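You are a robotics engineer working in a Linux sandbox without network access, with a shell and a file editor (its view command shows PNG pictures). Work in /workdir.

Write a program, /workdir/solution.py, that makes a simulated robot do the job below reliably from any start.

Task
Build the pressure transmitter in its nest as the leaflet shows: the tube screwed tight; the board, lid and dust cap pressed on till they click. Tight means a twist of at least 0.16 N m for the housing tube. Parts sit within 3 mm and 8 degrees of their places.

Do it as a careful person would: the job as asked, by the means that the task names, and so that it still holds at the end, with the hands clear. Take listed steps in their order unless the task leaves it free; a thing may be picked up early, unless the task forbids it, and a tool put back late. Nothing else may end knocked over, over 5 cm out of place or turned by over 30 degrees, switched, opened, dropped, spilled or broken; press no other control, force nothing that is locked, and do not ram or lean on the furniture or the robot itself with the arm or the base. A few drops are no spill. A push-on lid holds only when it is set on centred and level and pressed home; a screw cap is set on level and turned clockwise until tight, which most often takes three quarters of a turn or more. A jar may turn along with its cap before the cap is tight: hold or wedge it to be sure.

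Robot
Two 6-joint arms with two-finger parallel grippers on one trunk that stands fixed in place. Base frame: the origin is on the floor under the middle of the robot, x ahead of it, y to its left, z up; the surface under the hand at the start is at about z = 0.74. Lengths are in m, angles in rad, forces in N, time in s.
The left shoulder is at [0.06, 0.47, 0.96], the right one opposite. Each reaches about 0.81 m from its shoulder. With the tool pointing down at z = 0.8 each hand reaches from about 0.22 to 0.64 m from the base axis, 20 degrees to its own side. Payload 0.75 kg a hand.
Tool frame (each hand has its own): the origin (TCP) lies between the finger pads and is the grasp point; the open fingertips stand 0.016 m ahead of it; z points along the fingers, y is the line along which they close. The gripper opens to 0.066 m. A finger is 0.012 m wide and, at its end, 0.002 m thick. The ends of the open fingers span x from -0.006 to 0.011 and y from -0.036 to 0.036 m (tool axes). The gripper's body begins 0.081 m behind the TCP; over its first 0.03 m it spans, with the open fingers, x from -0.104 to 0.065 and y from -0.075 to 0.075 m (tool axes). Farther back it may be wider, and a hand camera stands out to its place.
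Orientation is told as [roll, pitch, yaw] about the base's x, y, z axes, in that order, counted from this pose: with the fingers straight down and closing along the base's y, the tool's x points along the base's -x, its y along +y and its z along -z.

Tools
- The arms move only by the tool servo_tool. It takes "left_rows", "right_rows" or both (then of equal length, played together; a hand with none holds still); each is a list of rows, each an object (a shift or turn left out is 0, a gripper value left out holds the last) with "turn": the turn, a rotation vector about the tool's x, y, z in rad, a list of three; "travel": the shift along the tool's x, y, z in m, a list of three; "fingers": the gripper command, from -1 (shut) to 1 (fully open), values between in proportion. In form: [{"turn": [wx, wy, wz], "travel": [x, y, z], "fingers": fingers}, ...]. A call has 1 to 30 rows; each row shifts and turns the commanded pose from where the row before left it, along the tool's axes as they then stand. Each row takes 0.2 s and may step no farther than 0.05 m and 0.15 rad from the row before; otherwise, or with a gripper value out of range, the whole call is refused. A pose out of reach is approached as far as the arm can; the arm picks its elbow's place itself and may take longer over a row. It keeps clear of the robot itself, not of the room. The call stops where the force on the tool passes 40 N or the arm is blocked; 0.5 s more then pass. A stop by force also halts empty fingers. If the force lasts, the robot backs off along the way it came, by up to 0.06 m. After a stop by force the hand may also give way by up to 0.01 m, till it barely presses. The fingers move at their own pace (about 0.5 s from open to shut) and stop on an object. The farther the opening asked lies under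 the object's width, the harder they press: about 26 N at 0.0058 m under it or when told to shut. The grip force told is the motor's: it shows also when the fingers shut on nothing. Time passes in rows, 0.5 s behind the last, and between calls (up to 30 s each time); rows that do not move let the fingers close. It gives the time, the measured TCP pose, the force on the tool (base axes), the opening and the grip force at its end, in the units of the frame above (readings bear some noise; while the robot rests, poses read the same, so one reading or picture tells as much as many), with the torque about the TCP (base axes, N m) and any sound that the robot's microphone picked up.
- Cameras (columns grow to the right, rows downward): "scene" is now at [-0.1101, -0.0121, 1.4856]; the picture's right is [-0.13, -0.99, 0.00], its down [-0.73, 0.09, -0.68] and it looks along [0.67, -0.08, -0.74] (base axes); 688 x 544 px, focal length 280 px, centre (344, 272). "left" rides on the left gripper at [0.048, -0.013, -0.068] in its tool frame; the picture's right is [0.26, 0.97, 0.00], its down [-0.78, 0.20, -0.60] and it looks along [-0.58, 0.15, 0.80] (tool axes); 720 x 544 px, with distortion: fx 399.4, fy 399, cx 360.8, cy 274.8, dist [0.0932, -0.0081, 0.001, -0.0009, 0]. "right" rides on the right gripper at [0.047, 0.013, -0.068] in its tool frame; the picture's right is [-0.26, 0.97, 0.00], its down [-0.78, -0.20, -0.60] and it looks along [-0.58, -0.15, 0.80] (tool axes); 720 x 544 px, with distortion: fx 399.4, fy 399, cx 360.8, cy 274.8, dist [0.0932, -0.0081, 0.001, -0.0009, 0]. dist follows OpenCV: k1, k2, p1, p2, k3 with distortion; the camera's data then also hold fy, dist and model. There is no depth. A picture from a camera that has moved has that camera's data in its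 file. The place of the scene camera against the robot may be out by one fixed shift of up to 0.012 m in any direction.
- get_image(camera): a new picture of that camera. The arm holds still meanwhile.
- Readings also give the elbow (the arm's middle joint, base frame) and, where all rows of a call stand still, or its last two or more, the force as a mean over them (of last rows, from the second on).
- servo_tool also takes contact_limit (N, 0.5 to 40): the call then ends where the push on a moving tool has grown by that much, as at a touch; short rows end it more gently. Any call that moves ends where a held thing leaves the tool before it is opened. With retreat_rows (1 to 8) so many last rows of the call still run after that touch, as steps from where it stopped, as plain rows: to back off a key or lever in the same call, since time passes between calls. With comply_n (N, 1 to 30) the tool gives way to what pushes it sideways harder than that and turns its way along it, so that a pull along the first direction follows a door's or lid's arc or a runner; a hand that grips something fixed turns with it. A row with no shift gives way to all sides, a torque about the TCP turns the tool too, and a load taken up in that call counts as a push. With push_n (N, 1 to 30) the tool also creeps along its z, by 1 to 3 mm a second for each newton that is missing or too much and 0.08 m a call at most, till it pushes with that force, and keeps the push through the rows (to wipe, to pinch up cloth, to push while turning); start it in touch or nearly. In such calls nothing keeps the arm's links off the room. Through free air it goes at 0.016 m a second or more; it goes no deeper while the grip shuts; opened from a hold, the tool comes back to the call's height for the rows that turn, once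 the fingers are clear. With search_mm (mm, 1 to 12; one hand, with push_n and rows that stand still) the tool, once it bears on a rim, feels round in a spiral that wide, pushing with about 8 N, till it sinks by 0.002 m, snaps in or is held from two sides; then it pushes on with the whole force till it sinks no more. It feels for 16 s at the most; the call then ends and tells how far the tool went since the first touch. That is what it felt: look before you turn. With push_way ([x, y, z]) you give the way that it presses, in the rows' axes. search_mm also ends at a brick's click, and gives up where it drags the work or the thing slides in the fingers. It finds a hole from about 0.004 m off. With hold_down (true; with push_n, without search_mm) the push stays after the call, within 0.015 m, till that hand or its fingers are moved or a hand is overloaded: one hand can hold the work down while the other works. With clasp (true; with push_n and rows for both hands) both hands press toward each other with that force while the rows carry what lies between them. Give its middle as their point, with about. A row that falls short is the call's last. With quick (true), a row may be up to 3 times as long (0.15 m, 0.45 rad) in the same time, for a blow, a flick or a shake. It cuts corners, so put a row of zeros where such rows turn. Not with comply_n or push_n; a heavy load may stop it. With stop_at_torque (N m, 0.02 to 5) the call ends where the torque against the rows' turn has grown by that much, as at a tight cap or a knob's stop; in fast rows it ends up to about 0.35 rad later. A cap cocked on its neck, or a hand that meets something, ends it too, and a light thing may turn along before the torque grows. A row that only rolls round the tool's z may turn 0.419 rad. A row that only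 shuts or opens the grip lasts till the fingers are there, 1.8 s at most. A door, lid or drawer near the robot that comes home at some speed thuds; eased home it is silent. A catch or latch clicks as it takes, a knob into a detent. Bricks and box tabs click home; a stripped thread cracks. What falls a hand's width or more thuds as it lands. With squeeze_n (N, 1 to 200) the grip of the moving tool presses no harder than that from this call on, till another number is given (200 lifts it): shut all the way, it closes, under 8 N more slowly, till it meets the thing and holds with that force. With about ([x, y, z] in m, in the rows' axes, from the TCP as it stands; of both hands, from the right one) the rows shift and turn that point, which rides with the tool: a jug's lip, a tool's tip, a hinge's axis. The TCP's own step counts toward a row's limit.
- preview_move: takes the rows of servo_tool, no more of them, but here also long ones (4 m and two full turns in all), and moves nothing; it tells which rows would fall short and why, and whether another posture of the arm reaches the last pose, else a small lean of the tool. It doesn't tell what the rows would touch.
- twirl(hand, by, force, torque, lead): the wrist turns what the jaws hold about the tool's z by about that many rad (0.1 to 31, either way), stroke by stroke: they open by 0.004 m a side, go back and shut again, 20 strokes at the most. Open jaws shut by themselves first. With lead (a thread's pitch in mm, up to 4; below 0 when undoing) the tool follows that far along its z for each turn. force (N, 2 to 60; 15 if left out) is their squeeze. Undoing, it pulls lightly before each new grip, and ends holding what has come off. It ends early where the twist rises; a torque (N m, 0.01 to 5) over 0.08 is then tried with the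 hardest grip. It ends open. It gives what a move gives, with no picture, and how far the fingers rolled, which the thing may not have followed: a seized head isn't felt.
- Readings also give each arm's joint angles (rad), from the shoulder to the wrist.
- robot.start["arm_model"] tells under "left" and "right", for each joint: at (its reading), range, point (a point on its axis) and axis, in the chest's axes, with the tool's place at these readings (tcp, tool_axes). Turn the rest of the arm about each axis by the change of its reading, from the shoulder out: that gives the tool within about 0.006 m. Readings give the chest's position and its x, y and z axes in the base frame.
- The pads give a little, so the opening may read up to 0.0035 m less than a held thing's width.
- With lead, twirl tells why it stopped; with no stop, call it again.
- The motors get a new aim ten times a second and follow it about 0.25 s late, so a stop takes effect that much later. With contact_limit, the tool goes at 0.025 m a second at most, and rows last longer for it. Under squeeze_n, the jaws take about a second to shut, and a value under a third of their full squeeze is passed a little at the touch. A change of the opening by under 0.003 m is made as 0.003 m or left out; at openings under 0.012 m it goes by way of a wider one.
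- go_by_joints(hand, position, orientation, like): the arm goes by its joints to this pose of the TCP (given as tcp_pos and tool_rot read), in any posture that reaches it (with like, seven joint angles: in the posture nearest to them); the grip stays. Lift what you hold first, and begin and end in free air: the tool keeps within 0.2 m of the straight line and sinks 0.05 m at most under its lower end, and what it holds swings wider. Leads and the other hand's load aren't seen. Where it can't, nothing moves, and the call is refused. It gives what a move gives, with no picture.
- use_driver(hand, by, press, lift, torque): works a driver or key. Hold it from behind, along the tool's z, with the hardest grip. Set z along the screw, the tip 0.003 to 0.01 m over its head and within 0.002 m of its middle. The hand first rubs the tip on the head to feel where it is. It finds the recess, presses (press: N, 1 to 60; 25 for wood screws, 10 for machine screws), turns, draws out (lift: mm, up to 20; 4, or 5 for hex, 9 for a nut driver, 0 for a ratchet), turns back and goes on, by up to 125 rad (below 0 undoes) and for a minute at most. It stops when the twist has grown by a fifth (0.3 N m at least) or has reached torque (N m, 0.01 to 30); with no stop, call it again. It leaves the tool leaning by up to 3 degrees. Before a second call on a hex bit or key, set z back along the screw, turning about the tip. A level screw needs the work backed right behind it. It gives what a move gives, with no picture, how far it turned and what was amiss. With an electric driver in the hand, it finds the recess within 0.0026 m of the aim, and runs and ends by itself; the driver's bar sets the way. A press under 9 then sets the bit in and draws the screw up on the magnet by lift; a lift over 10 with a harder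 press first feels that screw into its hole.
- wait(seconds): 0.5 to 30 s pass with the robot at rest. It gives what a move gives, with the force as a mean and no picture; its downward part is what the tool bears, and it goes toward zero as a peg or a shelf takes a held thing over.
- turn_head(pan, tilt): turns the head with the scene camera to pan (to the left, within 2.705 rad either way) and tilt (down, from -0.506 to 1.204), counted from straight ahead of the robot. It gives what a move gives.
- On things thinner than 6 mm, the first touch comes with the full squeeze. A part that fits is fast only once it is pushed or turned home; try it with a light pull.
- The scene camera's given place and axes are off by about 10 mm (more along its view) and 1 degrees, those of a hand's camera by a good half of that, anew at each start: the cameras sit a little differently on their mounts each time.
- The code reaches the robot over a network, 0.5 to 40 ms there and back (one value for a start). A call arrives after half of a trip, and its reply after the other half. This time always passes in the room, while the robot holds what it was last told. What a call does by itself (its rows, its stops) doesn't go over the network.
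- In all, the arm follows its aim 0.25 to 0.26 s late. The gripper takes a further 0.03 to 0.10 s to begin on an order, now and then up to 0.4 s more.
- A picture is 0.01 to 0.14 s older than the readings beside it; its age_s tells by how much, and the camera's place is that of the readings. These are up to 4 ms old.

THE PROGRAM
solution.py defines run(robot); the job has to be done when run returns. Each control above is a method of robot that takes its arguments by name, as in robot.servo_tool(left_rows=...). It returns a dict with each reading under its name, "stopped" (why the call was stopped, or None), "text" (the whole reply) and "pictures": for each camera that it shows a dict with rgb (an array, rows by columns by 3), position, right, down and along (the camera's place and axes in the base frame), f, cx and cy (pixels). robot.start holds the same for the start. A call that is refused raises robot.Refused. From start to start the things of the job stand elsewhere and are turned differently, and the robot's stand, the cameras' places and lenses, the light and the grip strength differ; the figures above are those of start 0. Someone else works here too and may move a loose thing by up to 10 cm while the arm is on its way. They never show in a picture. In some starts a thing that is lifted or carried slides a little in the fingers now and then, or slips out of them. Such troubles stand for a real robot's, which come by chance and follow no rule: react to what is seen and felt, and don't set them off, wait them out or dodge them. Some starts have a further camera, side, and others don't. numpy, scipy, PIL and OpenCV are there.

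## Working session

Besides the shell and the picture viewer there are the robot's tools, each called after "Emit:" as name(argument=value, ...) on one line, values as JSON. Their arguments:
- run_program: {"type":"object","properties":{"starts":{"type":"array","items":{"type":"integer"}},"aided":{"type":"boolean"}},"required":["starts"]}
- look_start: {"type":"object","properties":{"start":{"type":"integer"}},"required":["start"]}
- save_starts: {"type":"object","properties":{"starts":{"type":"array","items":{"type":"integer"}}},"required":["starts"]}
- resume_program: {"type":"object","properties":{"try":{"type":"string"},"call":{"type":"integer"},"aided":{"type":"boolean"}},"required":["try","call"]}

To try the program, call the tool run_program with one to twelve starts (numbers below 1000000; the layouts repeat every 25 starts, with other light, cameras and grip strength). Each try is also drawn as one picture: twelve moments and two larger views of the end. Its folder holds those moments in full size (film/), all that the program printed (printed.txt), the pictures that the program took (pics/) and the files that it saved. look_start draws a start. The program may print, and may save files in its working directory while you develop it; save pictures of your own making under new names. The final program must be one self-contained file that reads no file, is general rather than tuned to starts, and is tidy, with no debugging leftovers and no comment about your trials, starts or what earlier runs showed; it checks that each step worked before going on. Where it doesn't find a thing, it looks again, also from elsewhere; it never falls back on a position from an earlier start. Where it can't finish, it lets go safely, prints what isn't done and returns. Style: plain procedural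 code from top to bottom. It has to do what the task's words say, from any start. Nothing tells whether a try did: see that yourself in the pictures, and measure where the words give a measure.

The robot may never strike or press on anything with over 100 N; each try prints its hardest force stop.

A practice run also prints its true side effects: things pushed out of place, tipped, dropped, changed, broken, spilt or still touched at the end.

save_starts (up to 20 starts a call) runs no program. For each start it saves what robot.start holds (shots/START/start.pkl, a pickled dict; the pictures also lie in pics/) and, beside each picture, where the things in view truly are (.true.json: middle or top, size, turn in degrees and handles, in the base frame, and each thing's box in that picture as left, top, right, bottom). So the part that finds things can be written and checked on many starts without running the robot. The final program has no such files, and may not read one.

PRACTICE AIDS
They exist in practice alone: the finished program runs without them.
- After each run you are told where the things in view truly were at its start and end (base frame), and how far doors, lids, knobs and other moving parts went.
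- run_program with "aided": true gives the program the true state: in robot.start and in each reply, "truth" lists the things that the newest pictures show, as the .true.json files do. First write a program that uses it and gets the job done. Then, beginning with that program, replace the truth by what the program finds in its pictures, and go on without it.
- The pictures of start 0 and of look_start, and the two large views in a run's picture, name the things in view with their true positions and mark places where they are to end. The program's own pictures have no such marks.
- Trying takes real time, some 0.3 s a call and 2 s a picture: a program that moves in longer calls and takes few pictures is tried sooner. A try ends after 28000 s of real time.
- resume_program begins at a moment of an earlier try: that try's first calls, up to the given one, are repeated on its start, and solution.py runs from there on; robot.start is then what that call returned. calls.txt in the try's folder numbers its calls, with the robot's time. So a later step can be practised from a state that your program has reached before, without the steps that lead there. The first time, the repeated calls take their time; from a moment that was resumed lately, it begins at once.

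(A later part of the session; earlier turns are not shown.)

View /workdir/runs/004_start1/film.png

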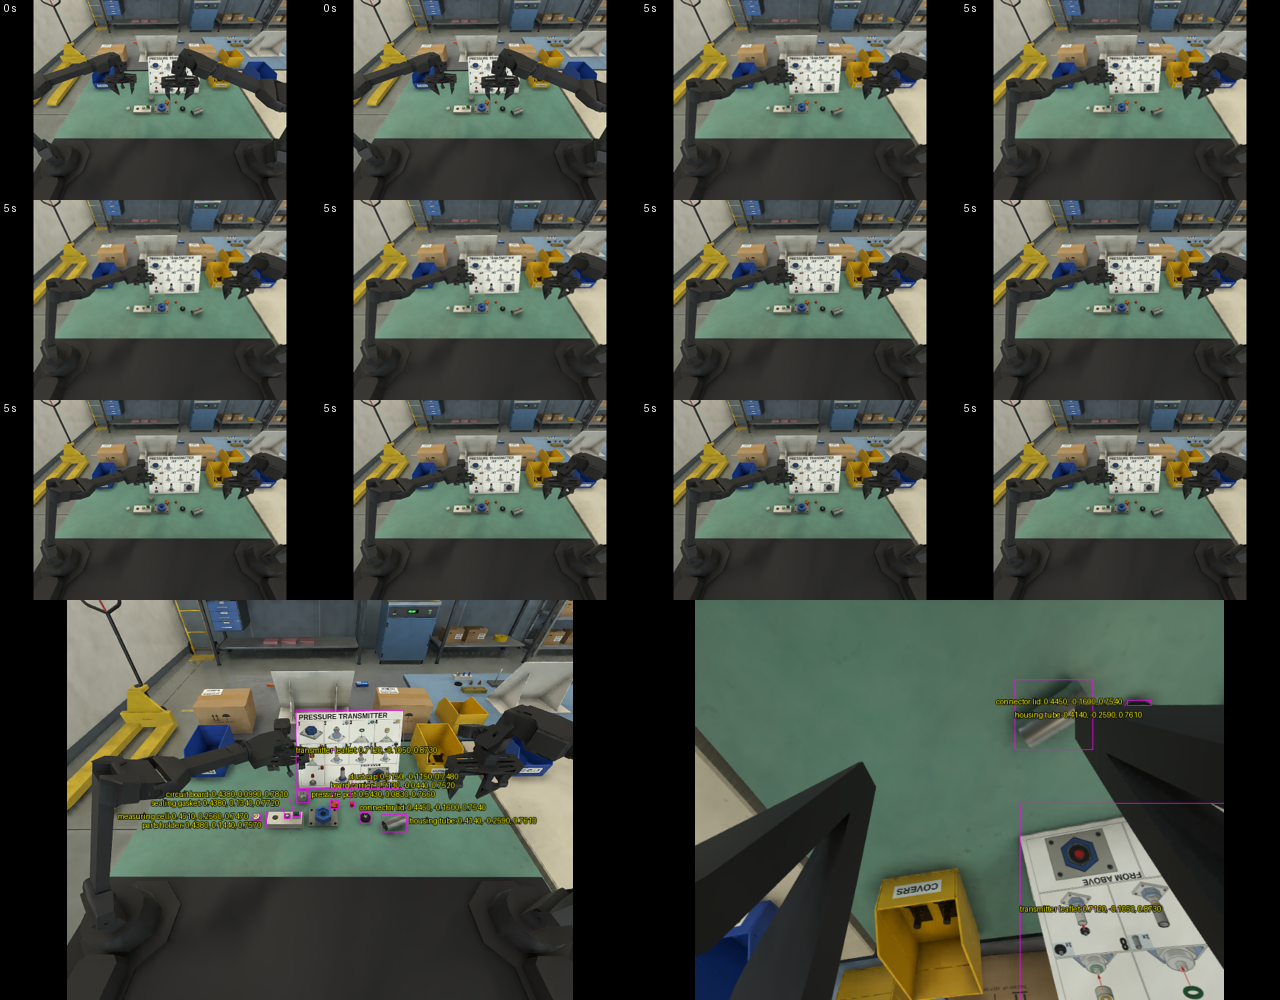

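```bash
cd /workdir; cat > solution.py <<'E'
import numpy as np, cv2, json, os
from scipy.spatial.transform import Rotation as Rot
def run(robot):
    r=robot.go_by_joints(hand='left',position=[0.30,0.35,1.05],orientation=[0,0,0])
    for p,o in [([0.50,-0.12,0.97],[0,-0.5,0]),([0.56,-0.05,0.98],[0,-0.5,0.25]),([0.56,-0.05,0.90],[0,-0.5,0.25]),([0.56,-0.05,0.83],[0,-0.5,0.25]),([0.56,-0.16,0.85],[0,-0.5,0.1]),([0.56,-0.16,0.91],[0,-0.5,0.1]),([0.56,-0.16,0.98],[0,-0.5,0.1]),([0.56,-0.25,0.98],[0,-0.5,0.1]),([0.56,-0.25,0.90],[0,-0.5,0.1]),([0.56,-0.25,0.85],[0,-0.5,0.1])]:
        try:
            r=robot.go_by_joints(hand='right',position=p,orientation=o)
            print(r['right_tcp_pos'],r['right_tool_rot'],r['stopped'])
            r=robot.get_image(camera='right')
        except robot.Refused as e: print('refused',e)
E
```

```text
(no output)
```

Emit:
run_program(starts=[1], aided=true)

```text
start 1: the program ran to its end; ended at 12 s after 21 calls; force stops 0; side effects: none; picture: runs/005_start1/film.png
truly, at the start (base frame, m): pressure port middle [0.543, 0.083, 0.766], turned -62.0 degrees; sealing gasket middle [0.438, 0.134, 0.772], turned -91.0 degrees; measuring cell middle [0.451, 0.256, 0.747], turned -76.0 degrees; board carrier middle [0.513, -0.044, 0.752], turned 55.0 degrees; circuit board middle [0.438, 0.099, 0.781], turned -91.0 degrees; housing tube middle [0.414, -0.259, 0.761], turned -66.0 degrees; connector lid middle [0.445, -0.16, 0.754], turned 113.0 degrees; dust cap middle [0.515, -0.115, 0.748], turned 138.0 degrees; parts holder middle [0.438, 0.144, 0.757], turned -91.0 degrees
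truly, at the end (base frame, m): pressure port middle [0.543, 0.083, 0.766], turned -62.0 degrees; sealing gasket middle [0.438, 0.134, 0.772], turned -91.0 degrees; measuring cell middle [0.451, 0.256, 0.747], turned -76.0 degrees; board carrier middle [0.513, -0.044, 0.752], turned 55.0 degrees; circuit board middle [0.438, 0.099, 0.781], turned -91.0 degrees; housing tube middle [0.414, -0.259, 0.761], turned -66.0 degrees; connector lid middle [0.445, -0.16, 0.754], turned 113.0 degrees; dust cap middle [0.515, -0.115, 0.748], turned 138.0 degrees; transmitter leaflet middle [0.712, -0.105, 0.873], turned -88.0 degrees; parts bin middle [0.8, -0.52, 0.8], turned -91.0 degrees; parts holder middle [0.438, 0.144, 0.757], turned -91.0 degrees
[0.499, -0.1214, 0.9664] [-0.003, -0.491, -0.004] None
[0.5581, -0.0498, 0.9688] [-0.012, -0.482, 0.253] None
[0.5567, -0.05, 0.8825] [-0.014, -0.473, 0.256] None
[0.5572, -0.0496, 0.8243] [-0.005, -0.489, 0.249] None
[0.5562, -0.1629, 0.8273] [-0.021, -0.462, 0.11] None
[0.5552, -0.1641, 0.8833] [-0.026, -0.457, 0.115] None
[0.5583, -0.1635, 0.9526] [-0.032, -0.461, 0.112] None
[0.5605, -0.2521, 0.961] [-0.019, -0.468, 0.103] None
[0.559, -0.2515, 0.8966] [-0.005, -0.49, 0.101] None
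[0.5585, -0.2514, 0.8476] [-0.005, -0.492, 0.101] None
```

```bash
cd /workdir; cat > mont.py <<'E'
import sys,cv2,numpy as np,glob
# usage: mont.py out cols scale rot files...
out,cols,sc,rot=sys.argv[1],int(sys.argv[2]),float(sys.argv[3]),int(sys.argv[4])
ims=[]
for f in sys.argv[5:]:
    im=cv2.imread(f)
    if rot: im=im[::-1,::-1].copy()
    im=cv2.resize(im,(int(720*sc),int(544*sc)),interpolation=cv2.INTER_AREA if sc<1 else cv2.INTER_CUBIC)
    cv2.putText(im,f.split('/')[-1][:-4],(5,18),0,0.6,(0,255,255),2)
    ims.append(im)
while len(ims)%cols: ims.append(ims[0]*0)
cv2.imwrite(out,np.vstack([np.hstack(ims[i:i+cols]) for i in range(0,len(ims),cols)]))
E
ls runs/005_start1/pics/*right.png; python3 mont.py v/a.png 3 0.9 1 $(ls runs/005_start1/pics/*right.png | tail -n +2|head -9)
```

```text
runs/005_start1/pics/000_right.png
runs/005_start1/pics/003_right.png
runs/005_start1/pics/005_right.png
runs/005_start1/pics/008_right.png
runs/005_start1/pics/010_right.png
runs/005_start1/pics/012_right.png
runs/005_start1/pics/014_right.png
runs/005_start1/pics/016_right.png
runs/005_start1/pics/019_right.png
runs/005_start1/pics/021_right.png
runs/005_start1/pics/023_right.png
```

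View /workdir/v/a.png

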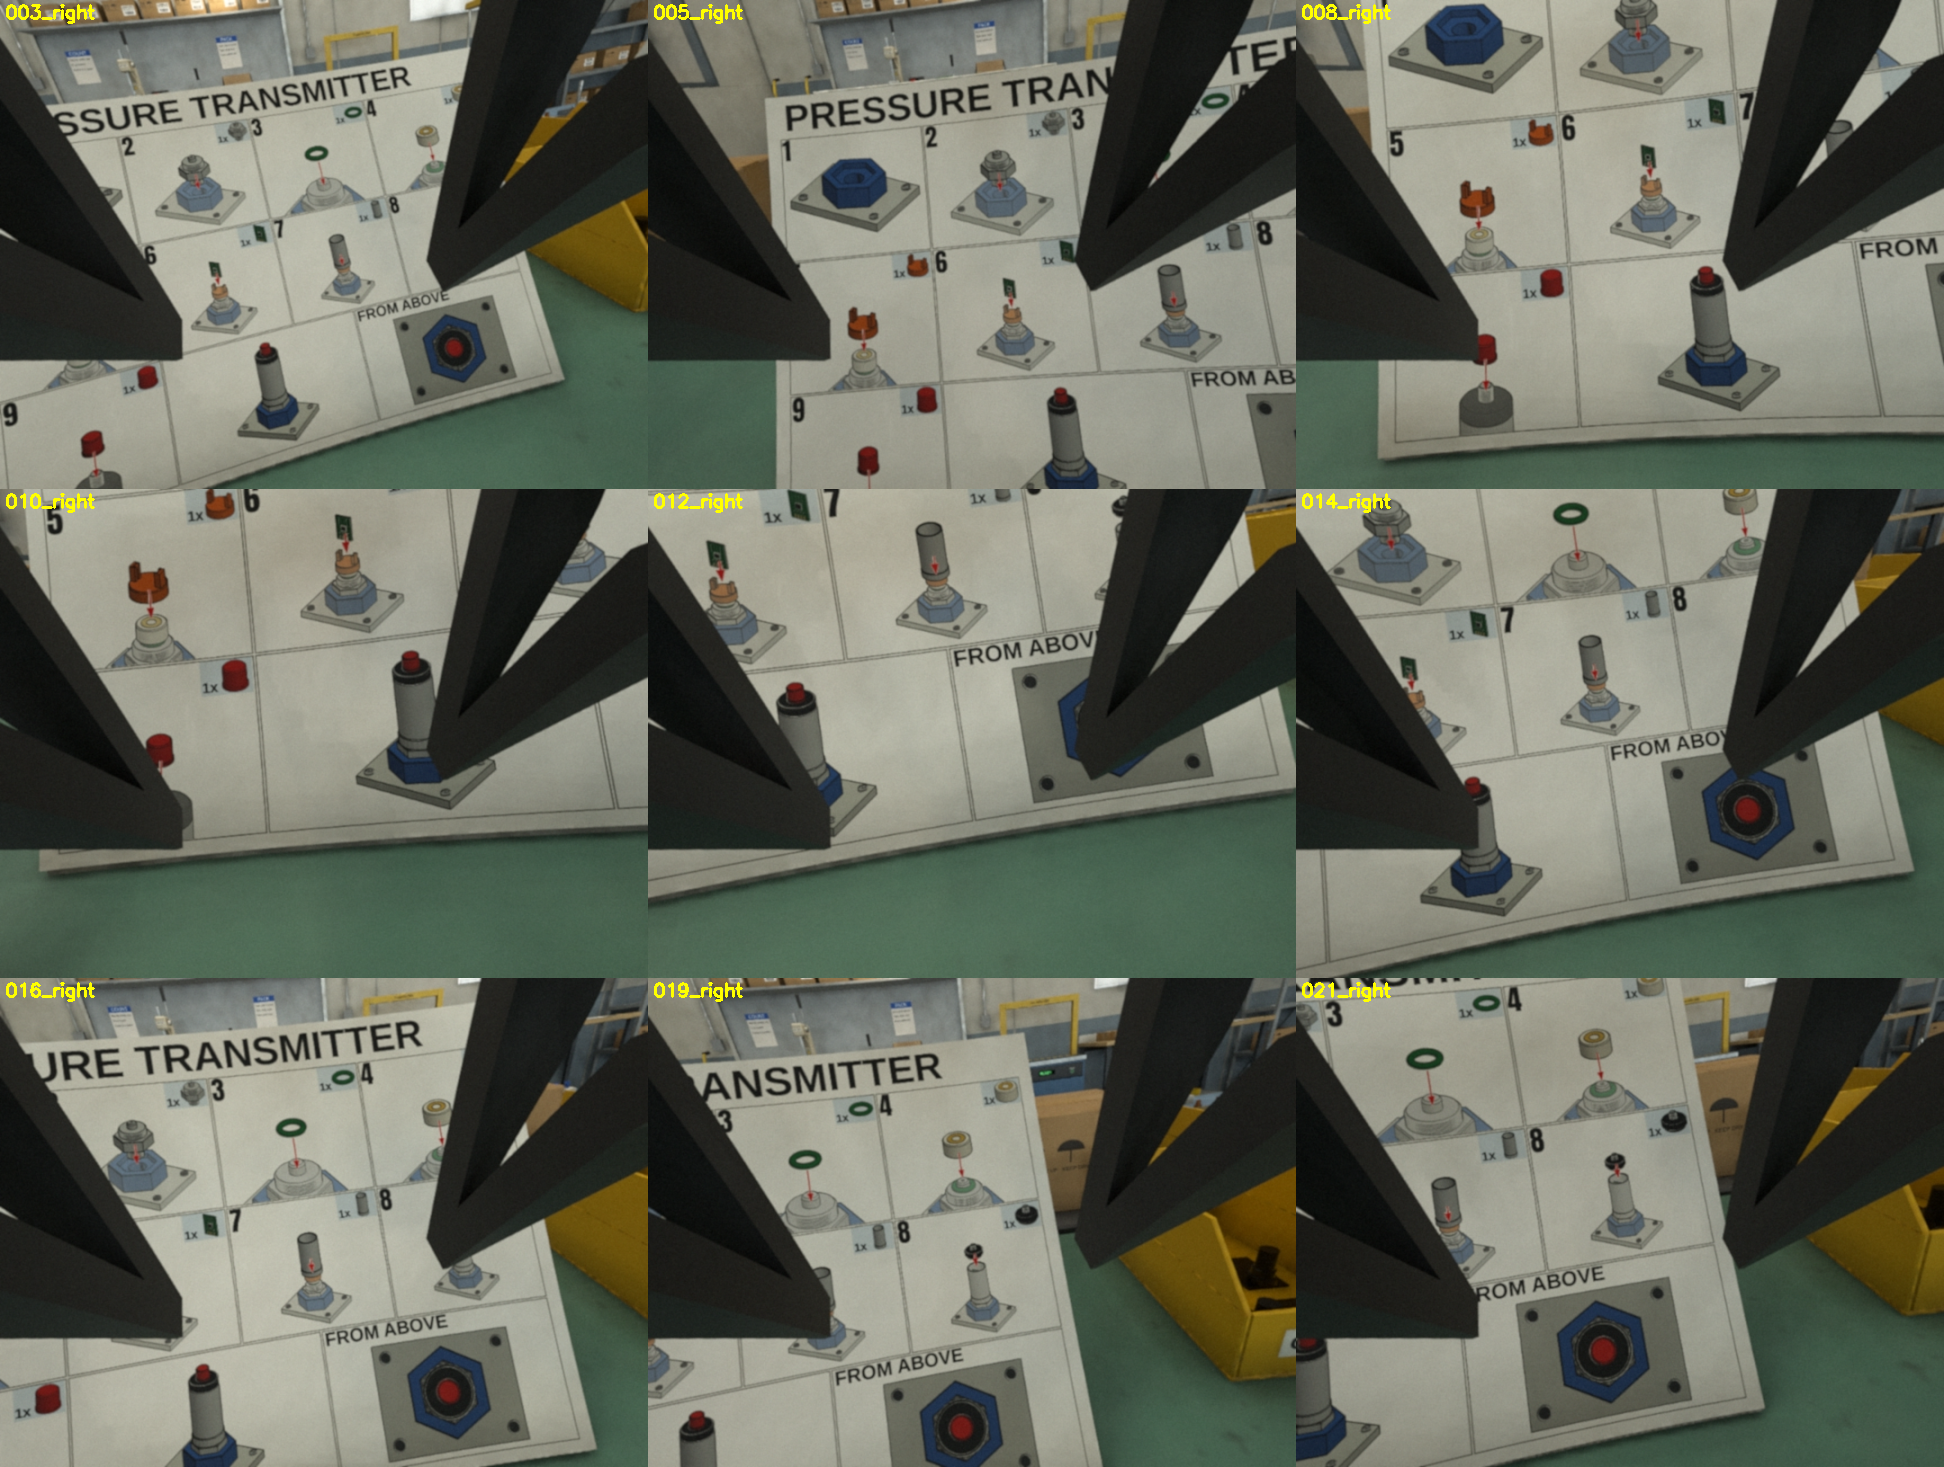

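```bash
cd /workdir; python3 -c "
import cv2,numpy as np
def c(n,x,y,w=110,s=4):
    im=cv2.imread(f'runs/005_start1/pics/{n}_right.png')[::-1,::-1]
    im=cv2.copyMakeBorder(im,100,100,100,100,cv2.BORDER_CONSTANT)
    x=int(x/0.9)+100;y=int(y/0.9)+100
    return cv2.resize(im[y-w//2-15:y+w//2+15,x-w//2:x+w//2],None,fx=s,fy=s,interpolation=cv2.INTER_CUBIC)
r1=[c('008',1465-1296,45),c('005',998-648,190),c('021',1430-1296,1095-978),c('021',1598-1296,1070-978)]
r2=[c('010',150,610-489),c('010',347,570-489),c('012',935-648,575-489),c('008',1485-1296,385)]
cv2.imwrite('v/a.png',np.vstack([np.hstack(r1),np.hstack(r2)]))
"
cat > kin.py <<'E'
import numpy as np
from scipy.spatial.transform import Rotation as Rot
D=np.diag([-1.,1,-1])
def R_of(rpy): return Rot.from_euler('xyz',rpy).as_matrix()@D
def rpy_of(R): return Rot.from_matrix(R@D).as_euler('xyz')
def rv(v): return Rot.from_rotvec(v).as_matrix()
def fk(m,q,chest=np.array([0,0,0.96]),full=False):
    R=np.eye(3);t=np.zeros(3);ax=[];pt=[]
    for i in (0,1,3,4,5,6):
        a=np.array(m['axis'][i]);p=np.array(m['point'][i]);a=a/np.linalg.norm(a)
        ax.append(R@a);pt.append(R@p+t+chest)
        Ri=rv(a*(q[i]-m['at'][i]))
        t=R@(p-Ri@p)+t;R=R@Ri
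    P=R@np.array(m['tcp'])+t+chest;Rt=R@np.array(m['tool_axes']).T
    if full:
        ax=np.array(ax);pt=np.array(pt)
        return P,Rt,np.vstack([np.cross(ax,P-pt).T,ax.T]),pt
    return P,Rt
def ik(m,P,R,q0):
    q=np.array(q0,float);idx=[0,1,3,4,5,6];rg=np.array(m['range'])
    for k in range(100):
        p,r,J,_=fk(m,q,full=True)
        e=np.r_[P-p,Rot.from_matrix(R@r.T).as_rotvec()]
        if np.abs(e).max()<1e-5: break
        dq=J.T@np.linalg.solve(J@J.T+1e-4*np.eye(6),e)
        dq*=min(1,0.4/np.abs(dq).max())
        q[idx]+=dq;q=np.clip(q,rg[:,0],rg[:,1])
    return q,np.linalg.norm(e[:3])+0.1*np.linalg.norm(e[3:])
E
python3 -c "
from kin import *
import pickle
np.set_printoptions(precision=3,suppress=True,linewidth=200)
for s in (0,1,2):
  d=pickle.load(open(f'shots/{s}/start.pkl','rb'))
  for h in ('left','right'):
    m=d['arm_model'][h]
    P,R,J,pt=fk(m,[0,0,0,np.pi/2,0,np.pi/2,0],full=True);print(h,P,R.ravel());print(pt.ravel())
    print({k:(p['f'],p['cx'],p['cy'],p.get('dist')) for k,p in d['pictures'].items() if k==h})
    p=d['pictures'][h];R=R_of(d[h+'_tool_rot']);print(R.T@(p['position']-d[h+'_tcp_pos']),R.T@p['right'],R.T@p['along'])
"

```

```text
left [0.42 0.47 1.06] [-1.    -0.001  0.001 -0.001  1.    -0.    -0.001  0.    -1.   ]
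[0.06  0.47  0.912 0.06  0.47  0.96  0.12  0.47  1.26  0.32  0.47  1.26  0.42  0.47  1.26  0.42  0.47  1.155]
{'left': (399.4, 360.8, 274.8, array([ 0.093, -0.008,  0.001, -0.001,  0.   ]))}
[ 0.048 -0.013 -0.068] [ 0.256  0.967 -0.002] [-0.577  0.154  0.802]
right [ 0.42 -0.47  1.06] [-1.     0.001  0.001  0.001  1.    -0.    -0.001 -0.    -1.   ]
[ 0.06  -0.47   0.912  0.06  -0.47   0.96   0.12  -0.47   1.26   0.32  -0.47   1.26   0.42  -0.47   1.26   0.42  -0.47   1.155]
{'right': (399.4, 360.8, 274.8, array([ 0.093, -0.008,  0.001, -0.001,  0.   ]))}
[ 0.047  0.013 -0.066] [-0.255  0.967 -0.   ] [-0.577 -0.152  0.802]
left [0.42 0.47 1.06] [-1.    -0.001  0.001 -0.001  1.    -0.    -0.001  0.    -1.   ]
[0.06  0.47  0.912 0.06  0.47  0.96  0.12  0.47  1.26  0.32  0.47  1.26  0.42  0.47  1.26  0.42  0.47  1.155]
{'left': (399.4, 360.8, 274.8, array([ 0.093, -0.008,  0.001, -0.001,  0.   ]))}
[ 0.047 -0.013 -0.068] [ 0.257  0.966 -0.002] [-0.578  0.155  0.802]
right [ 0.42 -0.47  1.06] [-1.     0.001  0.001  0.001  1.     0.    -0.001  0.    -1.   ]
[ 0.06  -0.47   0.912  0.06  -0.47   0.96   0.12  -0.47   1.26   0.319 -0.47   1.26   0.42  -0.47   1.26   0.42  -0.47   1.155]
{'right': (399.4, 360.8, 274.8, array([ 0.093, -0.008,  0.001, -0.001,  0.   ]))}
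[ 0.047  0.013 -0.066] [-0.256  0.967 -0.002] [-0.578 -0.152  0.802]
left [0.42 0.47 1.06] [-1.    -0.001  0.001 -0.001  1.    -0.    -0.001 -0.    -1.   ]
[0.06  0.47  0.912 0.06  0.47  0.96  0.12  0.47  1.26  0.32  0.47  1.26  0.42  0.47  1.26  0.42  0.47  1.155]
{'left': (399.4, 360.8, 274.8, array([ 0.093, -0.008,  0.001, -0.001,  0.   ]))}
[ 0.048 -0.013 -0.067] [0.257 0.966 0.002] [-0.578  0.151  0.802]
right [ 0.42 -0.47  1.06] [-1.     0.001  0.001  0.001  1.    -0.    -0.001 -0.    -1.   ]
[ 0.06  -0.47   0.912  0.06  -0.47   0.96   0.12  -0.47   1.26   0.32  -0.47   1.26   0.42  -0.47   1.26   0.42  -0.47   1.155]
{'right': (399.4, 360.8, 274.8, array([ 0.093, -0.008,  0.001, -0.001,  0.   ]))}
[ 0.047  0.013 -0.066] [-0.255  0.967  0.001] [-0.578 -0.153  0.802]
```

View /workdir/v/a.png

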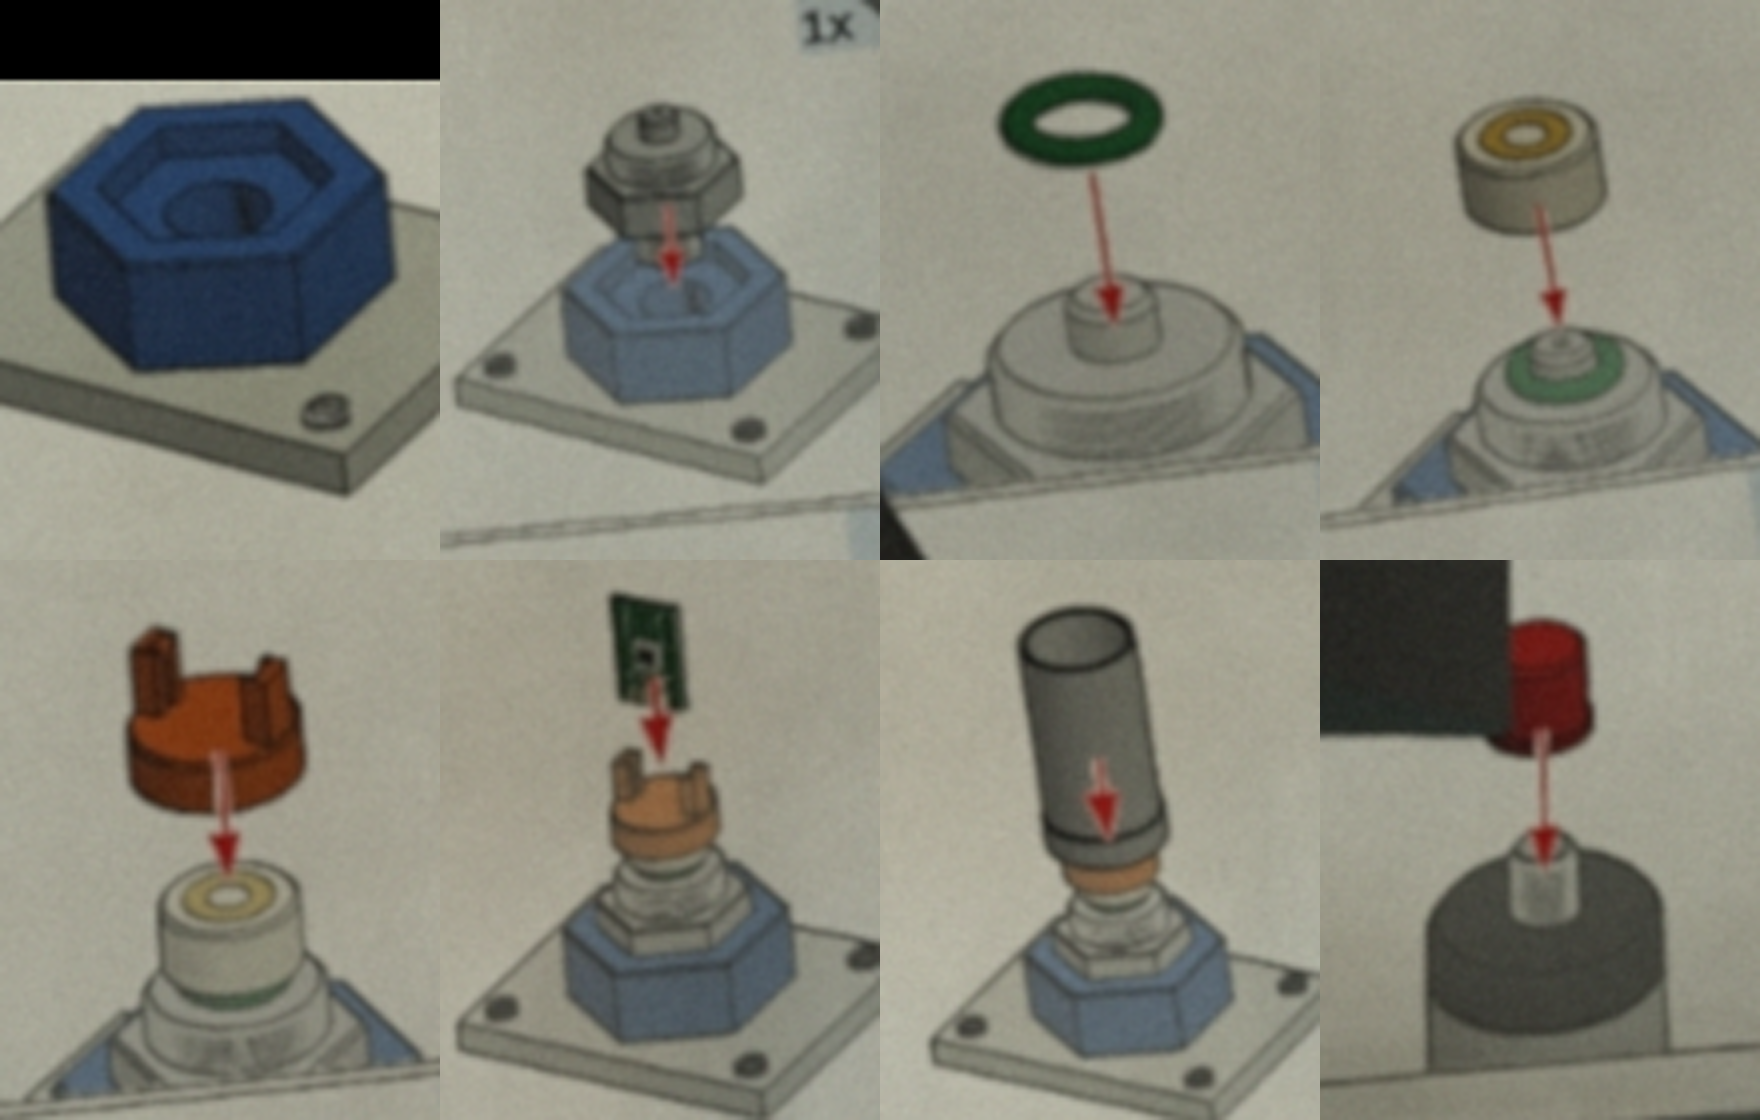

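```bash
cd /workdir; cat > nests.py <<'E'
import pickle,numpy as np,cv2,json,glob
out={}
for s in range(25):
    d=pickle.load(open(f'shots/{s}/start.pkl','rb'))
    p=d['pictures']['scene'];hsv=cv2.cvtColor(p['rgb'],cv2.COLOR_RGB2HSV)
    m=((hsv[...,0]>100)&(hsv[...,0]<118)&(hsv[...,1]>110)&(hsv[...,2]>70)).astype(np.uint8)
    n,l,st,c=cv2.connectedComponentsWithStats(m)
    for i in range(1,n):
        if 100<st[i,4]<700:
            r=p['along']+(c[i,0]-p['cx'])/p['f']*p['right']+(c[i,1]-p['cy'])/p['f']*p['down']
            P=p['position']+r*(0.768-p['position'][2])/r[2]
            if 0.2<P[0]<0.65 and abs(P[1])<0.35:
                T={}
                for f in glob.glob(f'shots/{s}/pics/*.true.json'):
                    for t in json.load(open(f))['things']: T[t['name']]=t
                L=np.array([.06,.47]);R=np.array([.06,-.47])
                out[s]=P[:2].tolist()
                print(s,P[:2].round(3),'L %.2f R %.2f'%(np.linalg.norm(P[:2]-L),np.linalg.norm(P[:2]-R)),' '.join('%s %.2f/%.2f'%(k.split()[1][:4],np.linalg.norm(T[k]['centre'][:2]-L),np.linalg.norm(T[k]['centre'][:2]-R)) for k in ['pressure port','sealing gasket','measuring cell','board carrier','circuit board','housing tube','connector lid','dust cap']))
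json.dump(out,open('nests.json','w'))
E
python3 nests.py
```

```text
0 [0.458 0.009] L 0.61 R 0.62 port 0.47/0.64 gask 0.50/0.81 cell 0.38/0.75 carr 0.60/0.54 boar 0.53/0.79 tube 0.81/0.39 lid 0.77/0.51 cap 0.80/0.58
1 [ 0.433 -0.011] L 0.61 R 0.59 port 0.62/0.73 gask 0.51/0.71 cell 0.45/0.82 carr 0.69/0.62 boar 0.53/0.68 tube 0.81/0.41 lid 0.74/0.49 cap 0.74/0.58
2 [0.508 0.107] L 0.58 R 0.73 port 0.50/0.66 gask 0.49/0.85 cell 0.62/0.85 carr 0.63/0.74 boar 0.51/0.82 tube 0.69/0.69 lid 0.79/0.54 cap 0.62/0.59
3 [ 0.459 -0.075] L 0.68 R 0.56 port 0.45/0.79 gask 0.48/0.60 cell 0.63/0.62 carr 0.66/0.73 boar 0.51/0.56 tube 0.87/0.53 lid 0.81/0.38 cap 0.85/0.43
4 [0.54  0.053] L 0.64 R 0.71 port 0.44/0.88 gask 0.54/0.88 cell 0.63/0.92 carr 0.50/0.99 boar 0.56/0.86 tube 0.55/0.72 lid 0.73/0.42 cap 0.91/0.59
5 [0.449 0.061] L 0.56 R 0.66 port 0.61/0.77 gask 0.43/0.71 cell 0.50/0.83 carr 0.49/0.90 boar 0.45/0.67 tube 0.66/0.54 lid 0.75/0.61 cap 0.86/0.51
6 [0.425 0.025] L 0.58 R 0.62 port 0.53/0.72 gask 0.49/0.83 cell 0.57/0.89 carr 0.61/0.77 boar 0.51/0.81 tube 0.75/0.47 lid 0.68/0.67 cap 0.50/0.56
7 [ 0.518 -0.012] L 0.66 R 0.65 port 0.64/0.83 gask 0.48/0.73 cell 0.38/0.87 carr 0.48/0.93 boar 0.49/0.70 tube 0.74/0.70 lid 0.75/0.57 cap 0.69/0.38
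8 [0.469 0.012] L 0.61 R 0.63 port 0.32/0.70 gask 0.43/0.73 cell 0.53/0.56 carr 0.31/0.85 boar 0.46/0.71 tube 0.75/0.60 lid 0.66/0.67 cap 0.80/0.51
9 [0.491 0.208] L 0.50 R 0.80 port 0.33/0.80 gask 0.52/0.97 cell 0.60/0.87 carr 0.44/0.85 boar 0.54/0.95 tube 0.57/0.71 lid 0.68/0.59 cap 0.70/0.53
10 [0.51  0.087] L 0.59 R 0.72 port 0.58/0.81 gask 0.45/0.87 cell 0.50/0.64 carr 0.66/0.75 boar 0.47/0.85 tube 0.82/0.61 lid 0.44/0.68 cap 0.71/0.42
11 [0.462 0.041] L 0.59 R 0.65 port 0.55/0.89 gask 0.46/0.65 cell 0.47/0.77 carr 0.59/0.74 boar 0.49/0.63 tube 0.68/0.45 lid 0.60/0.55 cap 0.77/0.64
12 [ 0.441 -0.067] L 0.66 R 0.55 port 0.40/0.85 gask 0.42/0.66 cell 0.55/0.72 carr 0.75/0.46 boar 0.46/0.63 tube 0.96/0.64 lid 0.92/0.55 cap 0.90/0.38
13 [ 0.46  -0.004] L 0.62 R 0.61 port 0.70/0.55 gask 0.51/0.83 cell 0.60/0.75 carr 0.50/0.70 boar 0.52/0.80 tube 0.62/0.51 lid 0.82/0.61 cap 0.72/0.70
14 [0.504 0.055] L 0.61 R 0.69 port 0.53/0.63 gask 0.42/0.72 cell 0.63/0.59 carr 0.74/0.71 boar 0.44/0.69 tube 0.69/0.78 lid 0.69/0.45 cap 0.53/0.79
15 [0.438 0.014] L 0.59 R 0.61 port 0.45/0.90 gask 0.41/0.74 cell 0.58/0.74 carr 0.74/0.58 boar 0.43/0.70 tube 0.84/0.39 lid 0.52/0.78 cap 0.75/0.47
16 [ 0.412 -0.084] L 0.66 R 0.52 port 0.82/0.59 gask 0.49/0.62 cell 0.62/0.78 carr 0.54/0.69 boar 0.52/0.59 tube 0.94/0.57 lid 0.72/0.41 cap 0.61/0.49
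17 [ 0.447 -0.033] L 0.63 R 0.58 port 0.48/0.64 gask 0.50/0.71 cell 0.69/0.43 carr 0.55/0.58 boar 0.53/0.69 tube 0.76/0.55 lid 0.82/0.47 cap 0.70/0.64
18 [ 0.463 -0.062] L 0.67 R 0.57 port 0.48/0.64 gask 0.63/0.77 cell 0.82/0.49 carr 0.52/0.76 boar 0.65/0.75 tube 0.70/0.66 lid 0.78/0.54 cap 0.77/0.62
19 [ 0.481 -0.21 ] L 0.80 R 0.49 port 0.48/0.59 gask 0.62/0.61 cell 0.66/0.79 carr 0.68/0.70 boar 0.66/0.60 tube 0.90/0.50 lid 0.68/0.45 cap 1.06/0.39
20 [ 0.498 -0.014] L 0.65 R 0.63 port 0.50/0.79 gask 0.58/0.85 cell 0.74/0.63 carr 0.57/0.71 boar 0.60/0.84 tube 0.58/0.57 lid 0.73/0.55 cap 0.76/0.50
21 [0.439 0.013] L 0.59 R 0.61 port 0.36/0.74 gask 0.52/0.83 cell 0.71/0.68 carr 0.60/0.72 boar 0.55/0.81 tube 0.70/0.58 lid 0.77/0.34 cap 0.85/0.43
22 [0.498 0.004] L 0.64 R 0.65 port 0.54/0.93 gask 0.58/0.80 cell 0.61/0.54 carr 0.40/0.65 boar 0.61/0.78 tube 0.98/0.59 lid 0.79/0.46 cap 0.67/0.75
23 [0.45  0.016] L 0.60 R 0.62 port 0.53/0.66 gask 0.44/0.78 cell 0.72/0.55 carr 0.51/0.95 boar 0.47/0.76 tube 0.62/0.49 lid 0.56/0.58 cap 0.71/0.42
24 [0.427 0.093] L 0.53 R 0.67 port 0.53/0.56 gask 0.43/0.79 cell 0.58/0.62 carr 0.61/0.75 boar 0.43/0.75 tube 0.88/0.58 lid 0.66/0.38 cap 0.62/0.50
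```

```bash
cd /workdir; cat > solution.py <<'E'
import sys; sys.path.insert(0,'/workdir')
import numpy as np, cv2, pickle
from kin import *
np.set_printoptions(precision=4,suppress=True,linewidth=200)
def run(robot):
    h='left'
    m=robot.start['arm_model'][h]
    P=np.array([0.42,0.08,0.88]);R=R_of([0,-0.5,-0.8])
    r=robot.go_by_joints(hand='right',position=[0.30,-0.35,1.05],orientation=[0,0,0])
    r=robot.go_by_joints(hand=h,position=P.tolist(),orientation=rpy_of(R).tolist())
    def show(tag):
        qc,_=ik(m,P,R,r[h+'_joint angles'])
        p=np.array(r[h+'_tcp_pos']);Rm=R_of(r[h+'_tool_rot'])
        print(tag,r['clock'],(R.T@(p-P)*1000).round(1),(Rot.from_matrix(R.T@Rm).as_rotvec()*1000).round(0),((np.array(r[h+'_joint angles'])-qc)*1000).round(0)[[0,1,3,4,5,6]],r[h+'_wrist_force'],r['stopped'])
    show('go')
    for i in range(3):
        r=robot.servo_tool(left_rows=[{}]);show('zero')
    r=robot.wait(seconds=3);show('wait')
    for ax in range(3):
        for sg,n in ((1,7),(-1,12),(1,5)):
            for i in range(n):
                t=np.zeros(3);t[ax]=sg*0.002
                r=robot.servo_tool(left_rows=[{'travel':t.tolist()}]);P=P+R@t;show(f'{ax}{sg:+d}')
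E
```

```text
(no output)
```

Emit:
run_program(starts=[1], aided=true)

```text
start 1: the program ran to its end; ended at 61 s after 78 calls; force stops 0; side effects: none; picture: runs/006_start1/film.png
truly, at the start (base frame, m): pressure port middle [0.543, 0.083, 0.766], turned -62.0 degrees; sealing gasket middle [0.438, 0.134, 0.772], turned -91.0 degrees; measuring cell middle [0.451, 0.256, 0.747], turned -76.0 degrees; board carrier middle [0.513, -0.044, 0.752], turned 55.0 degrees; circuit board middle [0.438, 0.099, 0.781], turned -91.0 degrees; housing tube middle [0.414, -0.259, 0.761], turned -66.0 degrees; connector lid middle [0.445, -0.16, 0.754], turned 113.0 degrees; dust cap middle [0.515, -0.115, 0.748], turned 138.0 degrees; parts holder middle [0.438, 0.144, 0.757], turned -91.0 degrees
truly, at the end (base frame, m): pressure port middle [0.543, 0.083, 0.766], turned -62.0 degrees; sealing gasket middle [0.438, 0.134, 0.772], turned -91.0 degrees; measuring cell middle [0.451, 0.256, 0.747], turned -76.0 degrees; board carrier middle [0.513, -0.044, 0.752], turned 55.0 degrees; circuit board middle [0.438, 0.099, 0.781], turned -91.0 degrees; housing tube middle [0.414, -0.259, 0.761], turned -66.0 degrees; connector lid middle [0.445, -0.16, 0.754], turned 113.0 degrees; dust cap middle [0.515, -0.115, 0.748], turned 138.0 degrees; parts holder middle [0.438, 0.144, 0.757], turned -91.0 degrees; transmitter leaflet middle [0.712, -0.105, 0.873], turned -88.0 degrees
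.8] None
1+1 41.2 [ 9.7 -1.6  9.2] [ 2. 27.  4.] [ 1. 19.  6.  5. -1. -5.] [2.0, -3.7, 0.1] None
1+1 42.0 [ 9.5 -0.5  9.4] [ 2. 27.  4.] [ 1. 19.  6.  7. -0. -8.] [0.3, 0.3, -0.8] None
1+1 42.7 [ 9.9 -0.5  9.3] [ 2. 27.  4.] [ 0. 20.  5.  6.  0. -7.] [2.1, -2.8, 0.4] None
1+1 43.4 [ 9.7 -0.6  9.4] [ 2. 27.  4.] [ 0. 20.  7.  6.  0. -8.] [3.0, -2.8, -1.0] None
2+1 44.1 [ 9.6 -0.5  7.3] [ 2. 27.  4.] [ 0. 14. 10.  6.  3. -8.] [-0.7, 1.6, 0.8] None
2+1 44.8 [ 9.1 -0.5  5.4] [ 2. 25.  4.] [ 0.  9. 11.  6.  4. -8.] [-1.8, 2.3, 1.7] None
2+1 45.5 [ 9.  -0.3  3.8] [ 2. 24.  4.] [ 0.  3. 13.  6.  6. -8.] [-5.3, 4.1, 1.7] None
2+1 46.2 [ 9.5 -0.5  3.8] [ 2. 25.  4.] [ 0.  4. 16.  7.  5. -8.] [-4.7, 4.5, 2.7] None
2+1 47.0 [ 9.8 -0.4  3.9] [ 2. 25.  4.] [ 0.  4. 16.  7.  6. -8.] [-5.4, 5.9, 3.1] None
2+1 47.7 [ 9.8 -0.4  4.5] [ 2. 25.  4.] [ 0.  6. 13.  7.  7. -8.] [-6.3, 7.4, 0.8] None
2+1 48.4 [10.2 -0.6  4.6] [ 2. 27.  4.] [ 1.  5. 15.  7.  6. -8.] [-4.7, 5.8, 2.1] None
2-1 49.1 [ 9.9 -0.5  6.6] [ 2. 25.  4.] [ 0. 11. 12.  7.  3. -8.] [-3.3, 4.2, 1.1] None
2-1 49.8 [ 9.9 -0.5  8.6] [ 2. 25.  4.] [ 0. 16.  9.  7.  1. -8.] [-0.1, -1.6, -1.7] None
2-1 50.5 [10.  -0.4 10.6] [ 1. 27.  3.] [ 0. 22.  6.  7. -2. -8.] [0.7, -1.3, -2.9] None
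2-1 51.2 [10.6 -0.4 12.5] [ 1. 29.  3.] [ 0. 28.  3.  6. -1. -8.] [3.8, -3.9, -3.2] None
2-1 52.0 [10.8 -0.2 14. ] [ 1. 30.  3.] [ 0. 34.  1.  6. -3. -8.] [7.3, -6.5, -5.1] None
2-1 52.7 [10.7 -0.2 14.2] [ 1. 30.  3.] [ 0. 34. -1.  6. -2. -8.] [7.0, -7.4, -4.5] None
2-1 53.4 [11.  -0.4 14.1] [ 3. 30.  3.] [ 0. 33.  2.  6. -5. -8.] [8.2, -7.7, -5.1] None
2-1 54.1 [10.6 -0.2 14.2] [ 1. 30.  3.] [-0. 35.  0.  6. -5. -8.] [6.6, -7.8, -4.9] None
2-1 54.8 [11.4 -0.4 14.2] [ 1. 30.  3.] [-0. 31.  5.  6. -6. -7.] [7.4, -7.3, -4.6] None
2-1 55.5 [11.2 -0.2 14. ] [ 1. 32.  3.] [-0. 32.  2.  6. -4. -7.] [6.7, -7.3, -4.8] None
2-1 56.2 [10.5 -0.1 14.5] [ 1. 30.  3.] [-0. 34. -1.  6. -5. -7.] [7.0, -7.2, -4.6] None
2-1 57.0 [10.2 -0.1 13.9] [ 1. 30.  3.] [-0. 33.  1.  6. -4. -9.] [6.6, -7.1, -3.3] None
2+1 57.7 [10.3 -0.1 11.8] [ 2. 31.  4.] [-0. 27.  5.  6.  0. -9.] [5.1, -6.0, -2.3] None
2+1 58.4 [10.3 -0.   9.7] [ 2. 31.  4.] [-0. 20.  8.  6.  3. -9.] [1.9, -2.8, -2.2] None
2+1 59.1 [ 9.9 -0.   7.7] [ 2. 28.  4.] [-0. 14. 11.  6.  3. -9.] [0.0, -1.1, 0.7] None
2+1 59.8 [ 9.1 -0.1  5.7] [ 2. 24.  4.] [ -0.   8.  13.   6.   2. -10.] [-1.9, 0.1, 0.9] None
2+1 60.5 [ 8.6 -0.1  3.7] [ 2. 22.  4.] [  0.   3.  16.   6.   4. -10.] [-2.6, 3.4, 1.5] None
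```

```bash
cd /workdir; head -52 runs/006_start1/printed.txt
```

```text
go 3.5 [2.8 0.5 1.9] [ 0. 11.  1.] [-2.  5.  0.  5.  7. -7.] [1.3, -0.8, 3.5] None
zero 4.2 [3.1 0.7 2.4] [ 2. 11.  1.] [-2.  5.  2.  5.  4. -8.] [1.1, -1.2, 4.2] None
zero 4.9 [3.3 0.7 2.5] [ 2. 11.  1.] [-2.  5.  2.  5.  4. -8.] [0.5, -1.4, 3.7] None
zero 5.6 [3.5 0.8 2.7] [ 2. 11.  1.] [-2.  6.  2.  5.  4. -8.] [1.7, -1.0, 2.6] None
wait 9.1 [4.3 0.7 3.2] [ 2. 13.  1.] [-2.  6.  3.  6.  4. -8.] [-0.3, 0.9, 2.6] None
0+1 9.8 [4.4 0.7 4.4] [ 2. 15.  1.] [-2.  9.  1.  7.  4. -8.] [3.3, -2.7, 1.8] None
0+1 10.6 [4.8 0.8 5.2] [ 2. 17.  1.] [-2. 12. -2.  7.  5. -9.] [3.1, -3.1, 0.7] None
0+1 11.3 [6.5 0.7 6.9] [ 2. 22.  1.] [-2. 16. -2.  8.  6. -9.] [4.1, -4.5, 0.6] None
0+1 12.0 [8.1 0.8 8.4] [ 2. 25.  1.] [ -2.  19.   1.   8.   3. -10.] [5.0, -5.4, 0.9] None
0+1 12.7 [8.4 0.8 9.2] [ 2. 27.  1.] [ -3.  22.  -1.   8.   6. -10.] [5.8, -6.2, -0.9] None
0+1 13.4 [ 8.9  1.  10.4] [ 2. 29.  1.] [ -3.  25.  -1.   9.   5. -11.] [5.4, -7.4, -1.3] None
0+1 14.1 [11.4  0.7 11.9] [ 2. 35.  1.] [ -3.  28.   2.   9.   4. -12.] [6.8, -7.5, -2.0] None
0-1 14.8 [13.4  0.8 11.8] [ 2. 35.  1.] [ -3.  25.  11.   9.  -2. -11.] [1.4, -1.8, -4.6] None
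0-1 15.6 [13.6  0.8 10.9] [ 2. 34.  1.] [ -3.  21.  15.   8.  -3. -10.] [-1.5, 3.4, -4.2] None
0-1 16.3 [13.3  0.7 10. ] [ 1. 31.  1.] [ -2.  18.  17.   8.  -6. -10.] [-2.3, 3.9, -3.0] None
0-1 17.0 [12.1  0.7  8.7] [ 2. 29.  1.] [-2. 15. 17.  8. -5. -9.] [-3.1, 4.7, -1.9] None
0-1 17.7 [11.8  0.4  7.7] [ 2. 27.  1.] [-2. 11. 19.  7. -5. -9.] [-4.1, 5.2, -2.0] None
0-1 18.4 [10.8  0.8  6.4] [ 2. 24.  1.] [-2.  8. 19.  7. -4. -8.] [-5.5, 4.7, -1.3] None
0-1 19.1 [9.  0.6 4.8] [ 2. 19.  1.] [-2.  5. 17.  6. -5. -8.] [-6.0, 6.8, 0.1] None
0-1 19.8 [8.8 0.7 4.8] [ 2. 19.  1.] [-2.  5. 18.  6. -6. -7.] [-5.7, 6.6, 1.2] None
0-1 20.6 [8.8 0.6 4.5] [ 2. 19.  1.] [-2.  5. 17.  5. -5. -6.] [-6.4, 6.6, -0.7] None
0-1 21.3 [9.2 0.6 4.2] [ 0. 19.  1.] [-2.  3. 19.  5. -4. -6.] [-6.8, 6.5, 0.3] None
0-1 22.0 [8.4 0.4 4.8] [ 0. 19.  1.] [-1.  6. 15.  5. -3. -5.] [-6.2, 7.2, 1.0] None
0-1 22.7 [9.  0.5 5.1] [ 1. 18.  3.] [-1.  5. 17.  4. -4. -7.] [-5.9, 7.0, 0.3] None
0+1 23.4 [6.9 0.5 5.1] [ 1. 18.  3.] [-1. 10.  7.  5.  2. -7.] [-1.7, 2.0, 1.1] None
0+1 24.1 [4.6 0.5 5.2] [ 1. 16.  3.] [-2. 14. -2.  5.  7. -8.] [2.6, -4.3, 2.4] None
0+1 24.8 [5.8 0.2 6.6] [ 1. 20.  3.] [ -2.  17.  -2.   7.   6. -10.] [3.0, -4.3, 1.2] None
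0+1 25.5 [7.9 0.4 8.4] [ 2. 25.  4.] [ -2.  21.   0.   8.   3. -11.] [4.2, -4.9, -0.4] None
0+1 26.3 [ 9.2  0.3 10. ] [ 2. 29.  4.] [ -2.  24.   2.   8.   4. -12.] [5.3, -5.7, -1.2] None
1+1 27.0 [ 9.3 -1.6 10. ] [ 2. 29.  4.] [ 3. 22.  2.  4.  3. -7.] [2.4, -3.8, -0.3] None
1+1 27.7 [ 9.4 -1.   9.9] [ 3. 29.  3.] [ 0. 22.  3.  7.  3. -6.] [6.3, -5.6, -1.1] None
1+1 28.4 [ 9.6 -1.4 10. ] [ 4. 29.  4.] [ 2. 22.  2.  6.  3. -7.] [6.1, -6.7, -0.3] None
1+1 29.1 [ 9.5 -1.5 10.1] [ 3. 29.  3.] [ 2. 22.  4.  5.  3. -5.] [4.2, -6.3, -1.7] None
1+1 29.8 [ 9.7 -1.6 10.1] [ 3. 29.  3.] [ 2. 22.  4.  5.  3. -4.] [3.9, -4.7, -1.6] None
1+1 30.6 [ 9.8 -1.5 10. ] [ 3. 29.  3.] [ 3. 22.  4.  3.  1. -5.] [3.8, -4.4, -0.4] None
1+1 31.3 [ 9.7 -1.8 10.2] [ 3. 29.  3.] [ 2. 22.  4.  4.  1. -4.] [2.7, -4.2, -0.1] None
1-1 32.0 [ 9.8  0.2 10.1] [ 3. 29.  3.] [ -2.  22.   4.   8.   1. -12.] [3.0, -3.1, -0.4] None
1-1 32.7 [ 9.8  1.8 10.1] [ 2. 29. -1.] [ -5.  22.   4.  10.   1. -13.] [5.0, -4.5, -1.7] None
1-1 33.4 [ 9.8  1.1 10.1] [ 3. 29. -1.] [ -3.  22.   4.   9.   1. -11.] [2.3, -3.0, -1.9] None
1-1 34.1 [9.7 1.2 9.9] [ 3. 29. -1.] [ -4.  22.   4.  11.   1. -12.] [2.9, -2.8, -1.7] None
1-1 34.8 [10.2  0.1  9.8] [ 3. 29. -1.] [-2. 20.  7.  9.  1. -8.] [2.9, -2.9, -1.4] None
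1-1 35.5 [9.7 1.3 9.9] [ 2. 29.  1.] [ -4.  20.   7.  11.   1. -13.] [0.4, -1.0, -1.8] None
1-1 36.2 [9.9 1.5 9.8] [ 1. 27.  1.] [ -4.  20.   7.  10.   0. -14.] [3.6, -2.7, 0.1] None
1-1 37.0 [9.9 1.4 9.4] [ 1. 27.  1.] [ -5.  20.   7.  10.   0. -12.] [0.9, 0.5, -0.4] None
1-1 37.7 [9.9 1.3 9.5] [ 1. 27.  1.] [ -4.  19.   8.  10.  -0. -11.] [-0.2, -0.5, -1.7] None
1-1 38.4 [9.8 1.2 9.4] [ 1. 27.  1.] [ -4.  19.   6.   9.  -1. -12.] [-0.2, 0.4, -2.2] None
1-1 39.1 [9.8 0.9 9.4] [ 1. 27.  1.] [ -3.  19.   7.   9.  -1. -10.] [-0.5, 1.7, -1.4] None
1-1 39.8 [9.6 1.4 9.2] [ 2. 27. -0.] [ -4.  19.   7.  11.  -1. -11.] [1.6, -0.1, -1.7] None
1+1 40.5 [ 9.9 -1.3  9.1] [ 1. 27.  3.] [ 3. 19.  7.  4. -1. -5.] [-1.0, -0.4, -1.8] None
1+1 41.2 [ 9.7 -1.6  9.2] [ 2. 27.  4.] [ 1. 19.  6.  5. -1. -5.] [2.0, -3.7, 0.1] None
1+1 42.0 [ 9.5 -0.5  9.4] [ 2. 27.  4.] [ 1. 19.  6.  7. -0. -8.] [0.3, 0.3, -0.8] None
1+1 42.7 [ 9.9 -0.5  9.3] [ 2. 27.  4.] [ 0. 20.  5.  6.  0. -7.] [2.1, -2.8, 0.4] None
```

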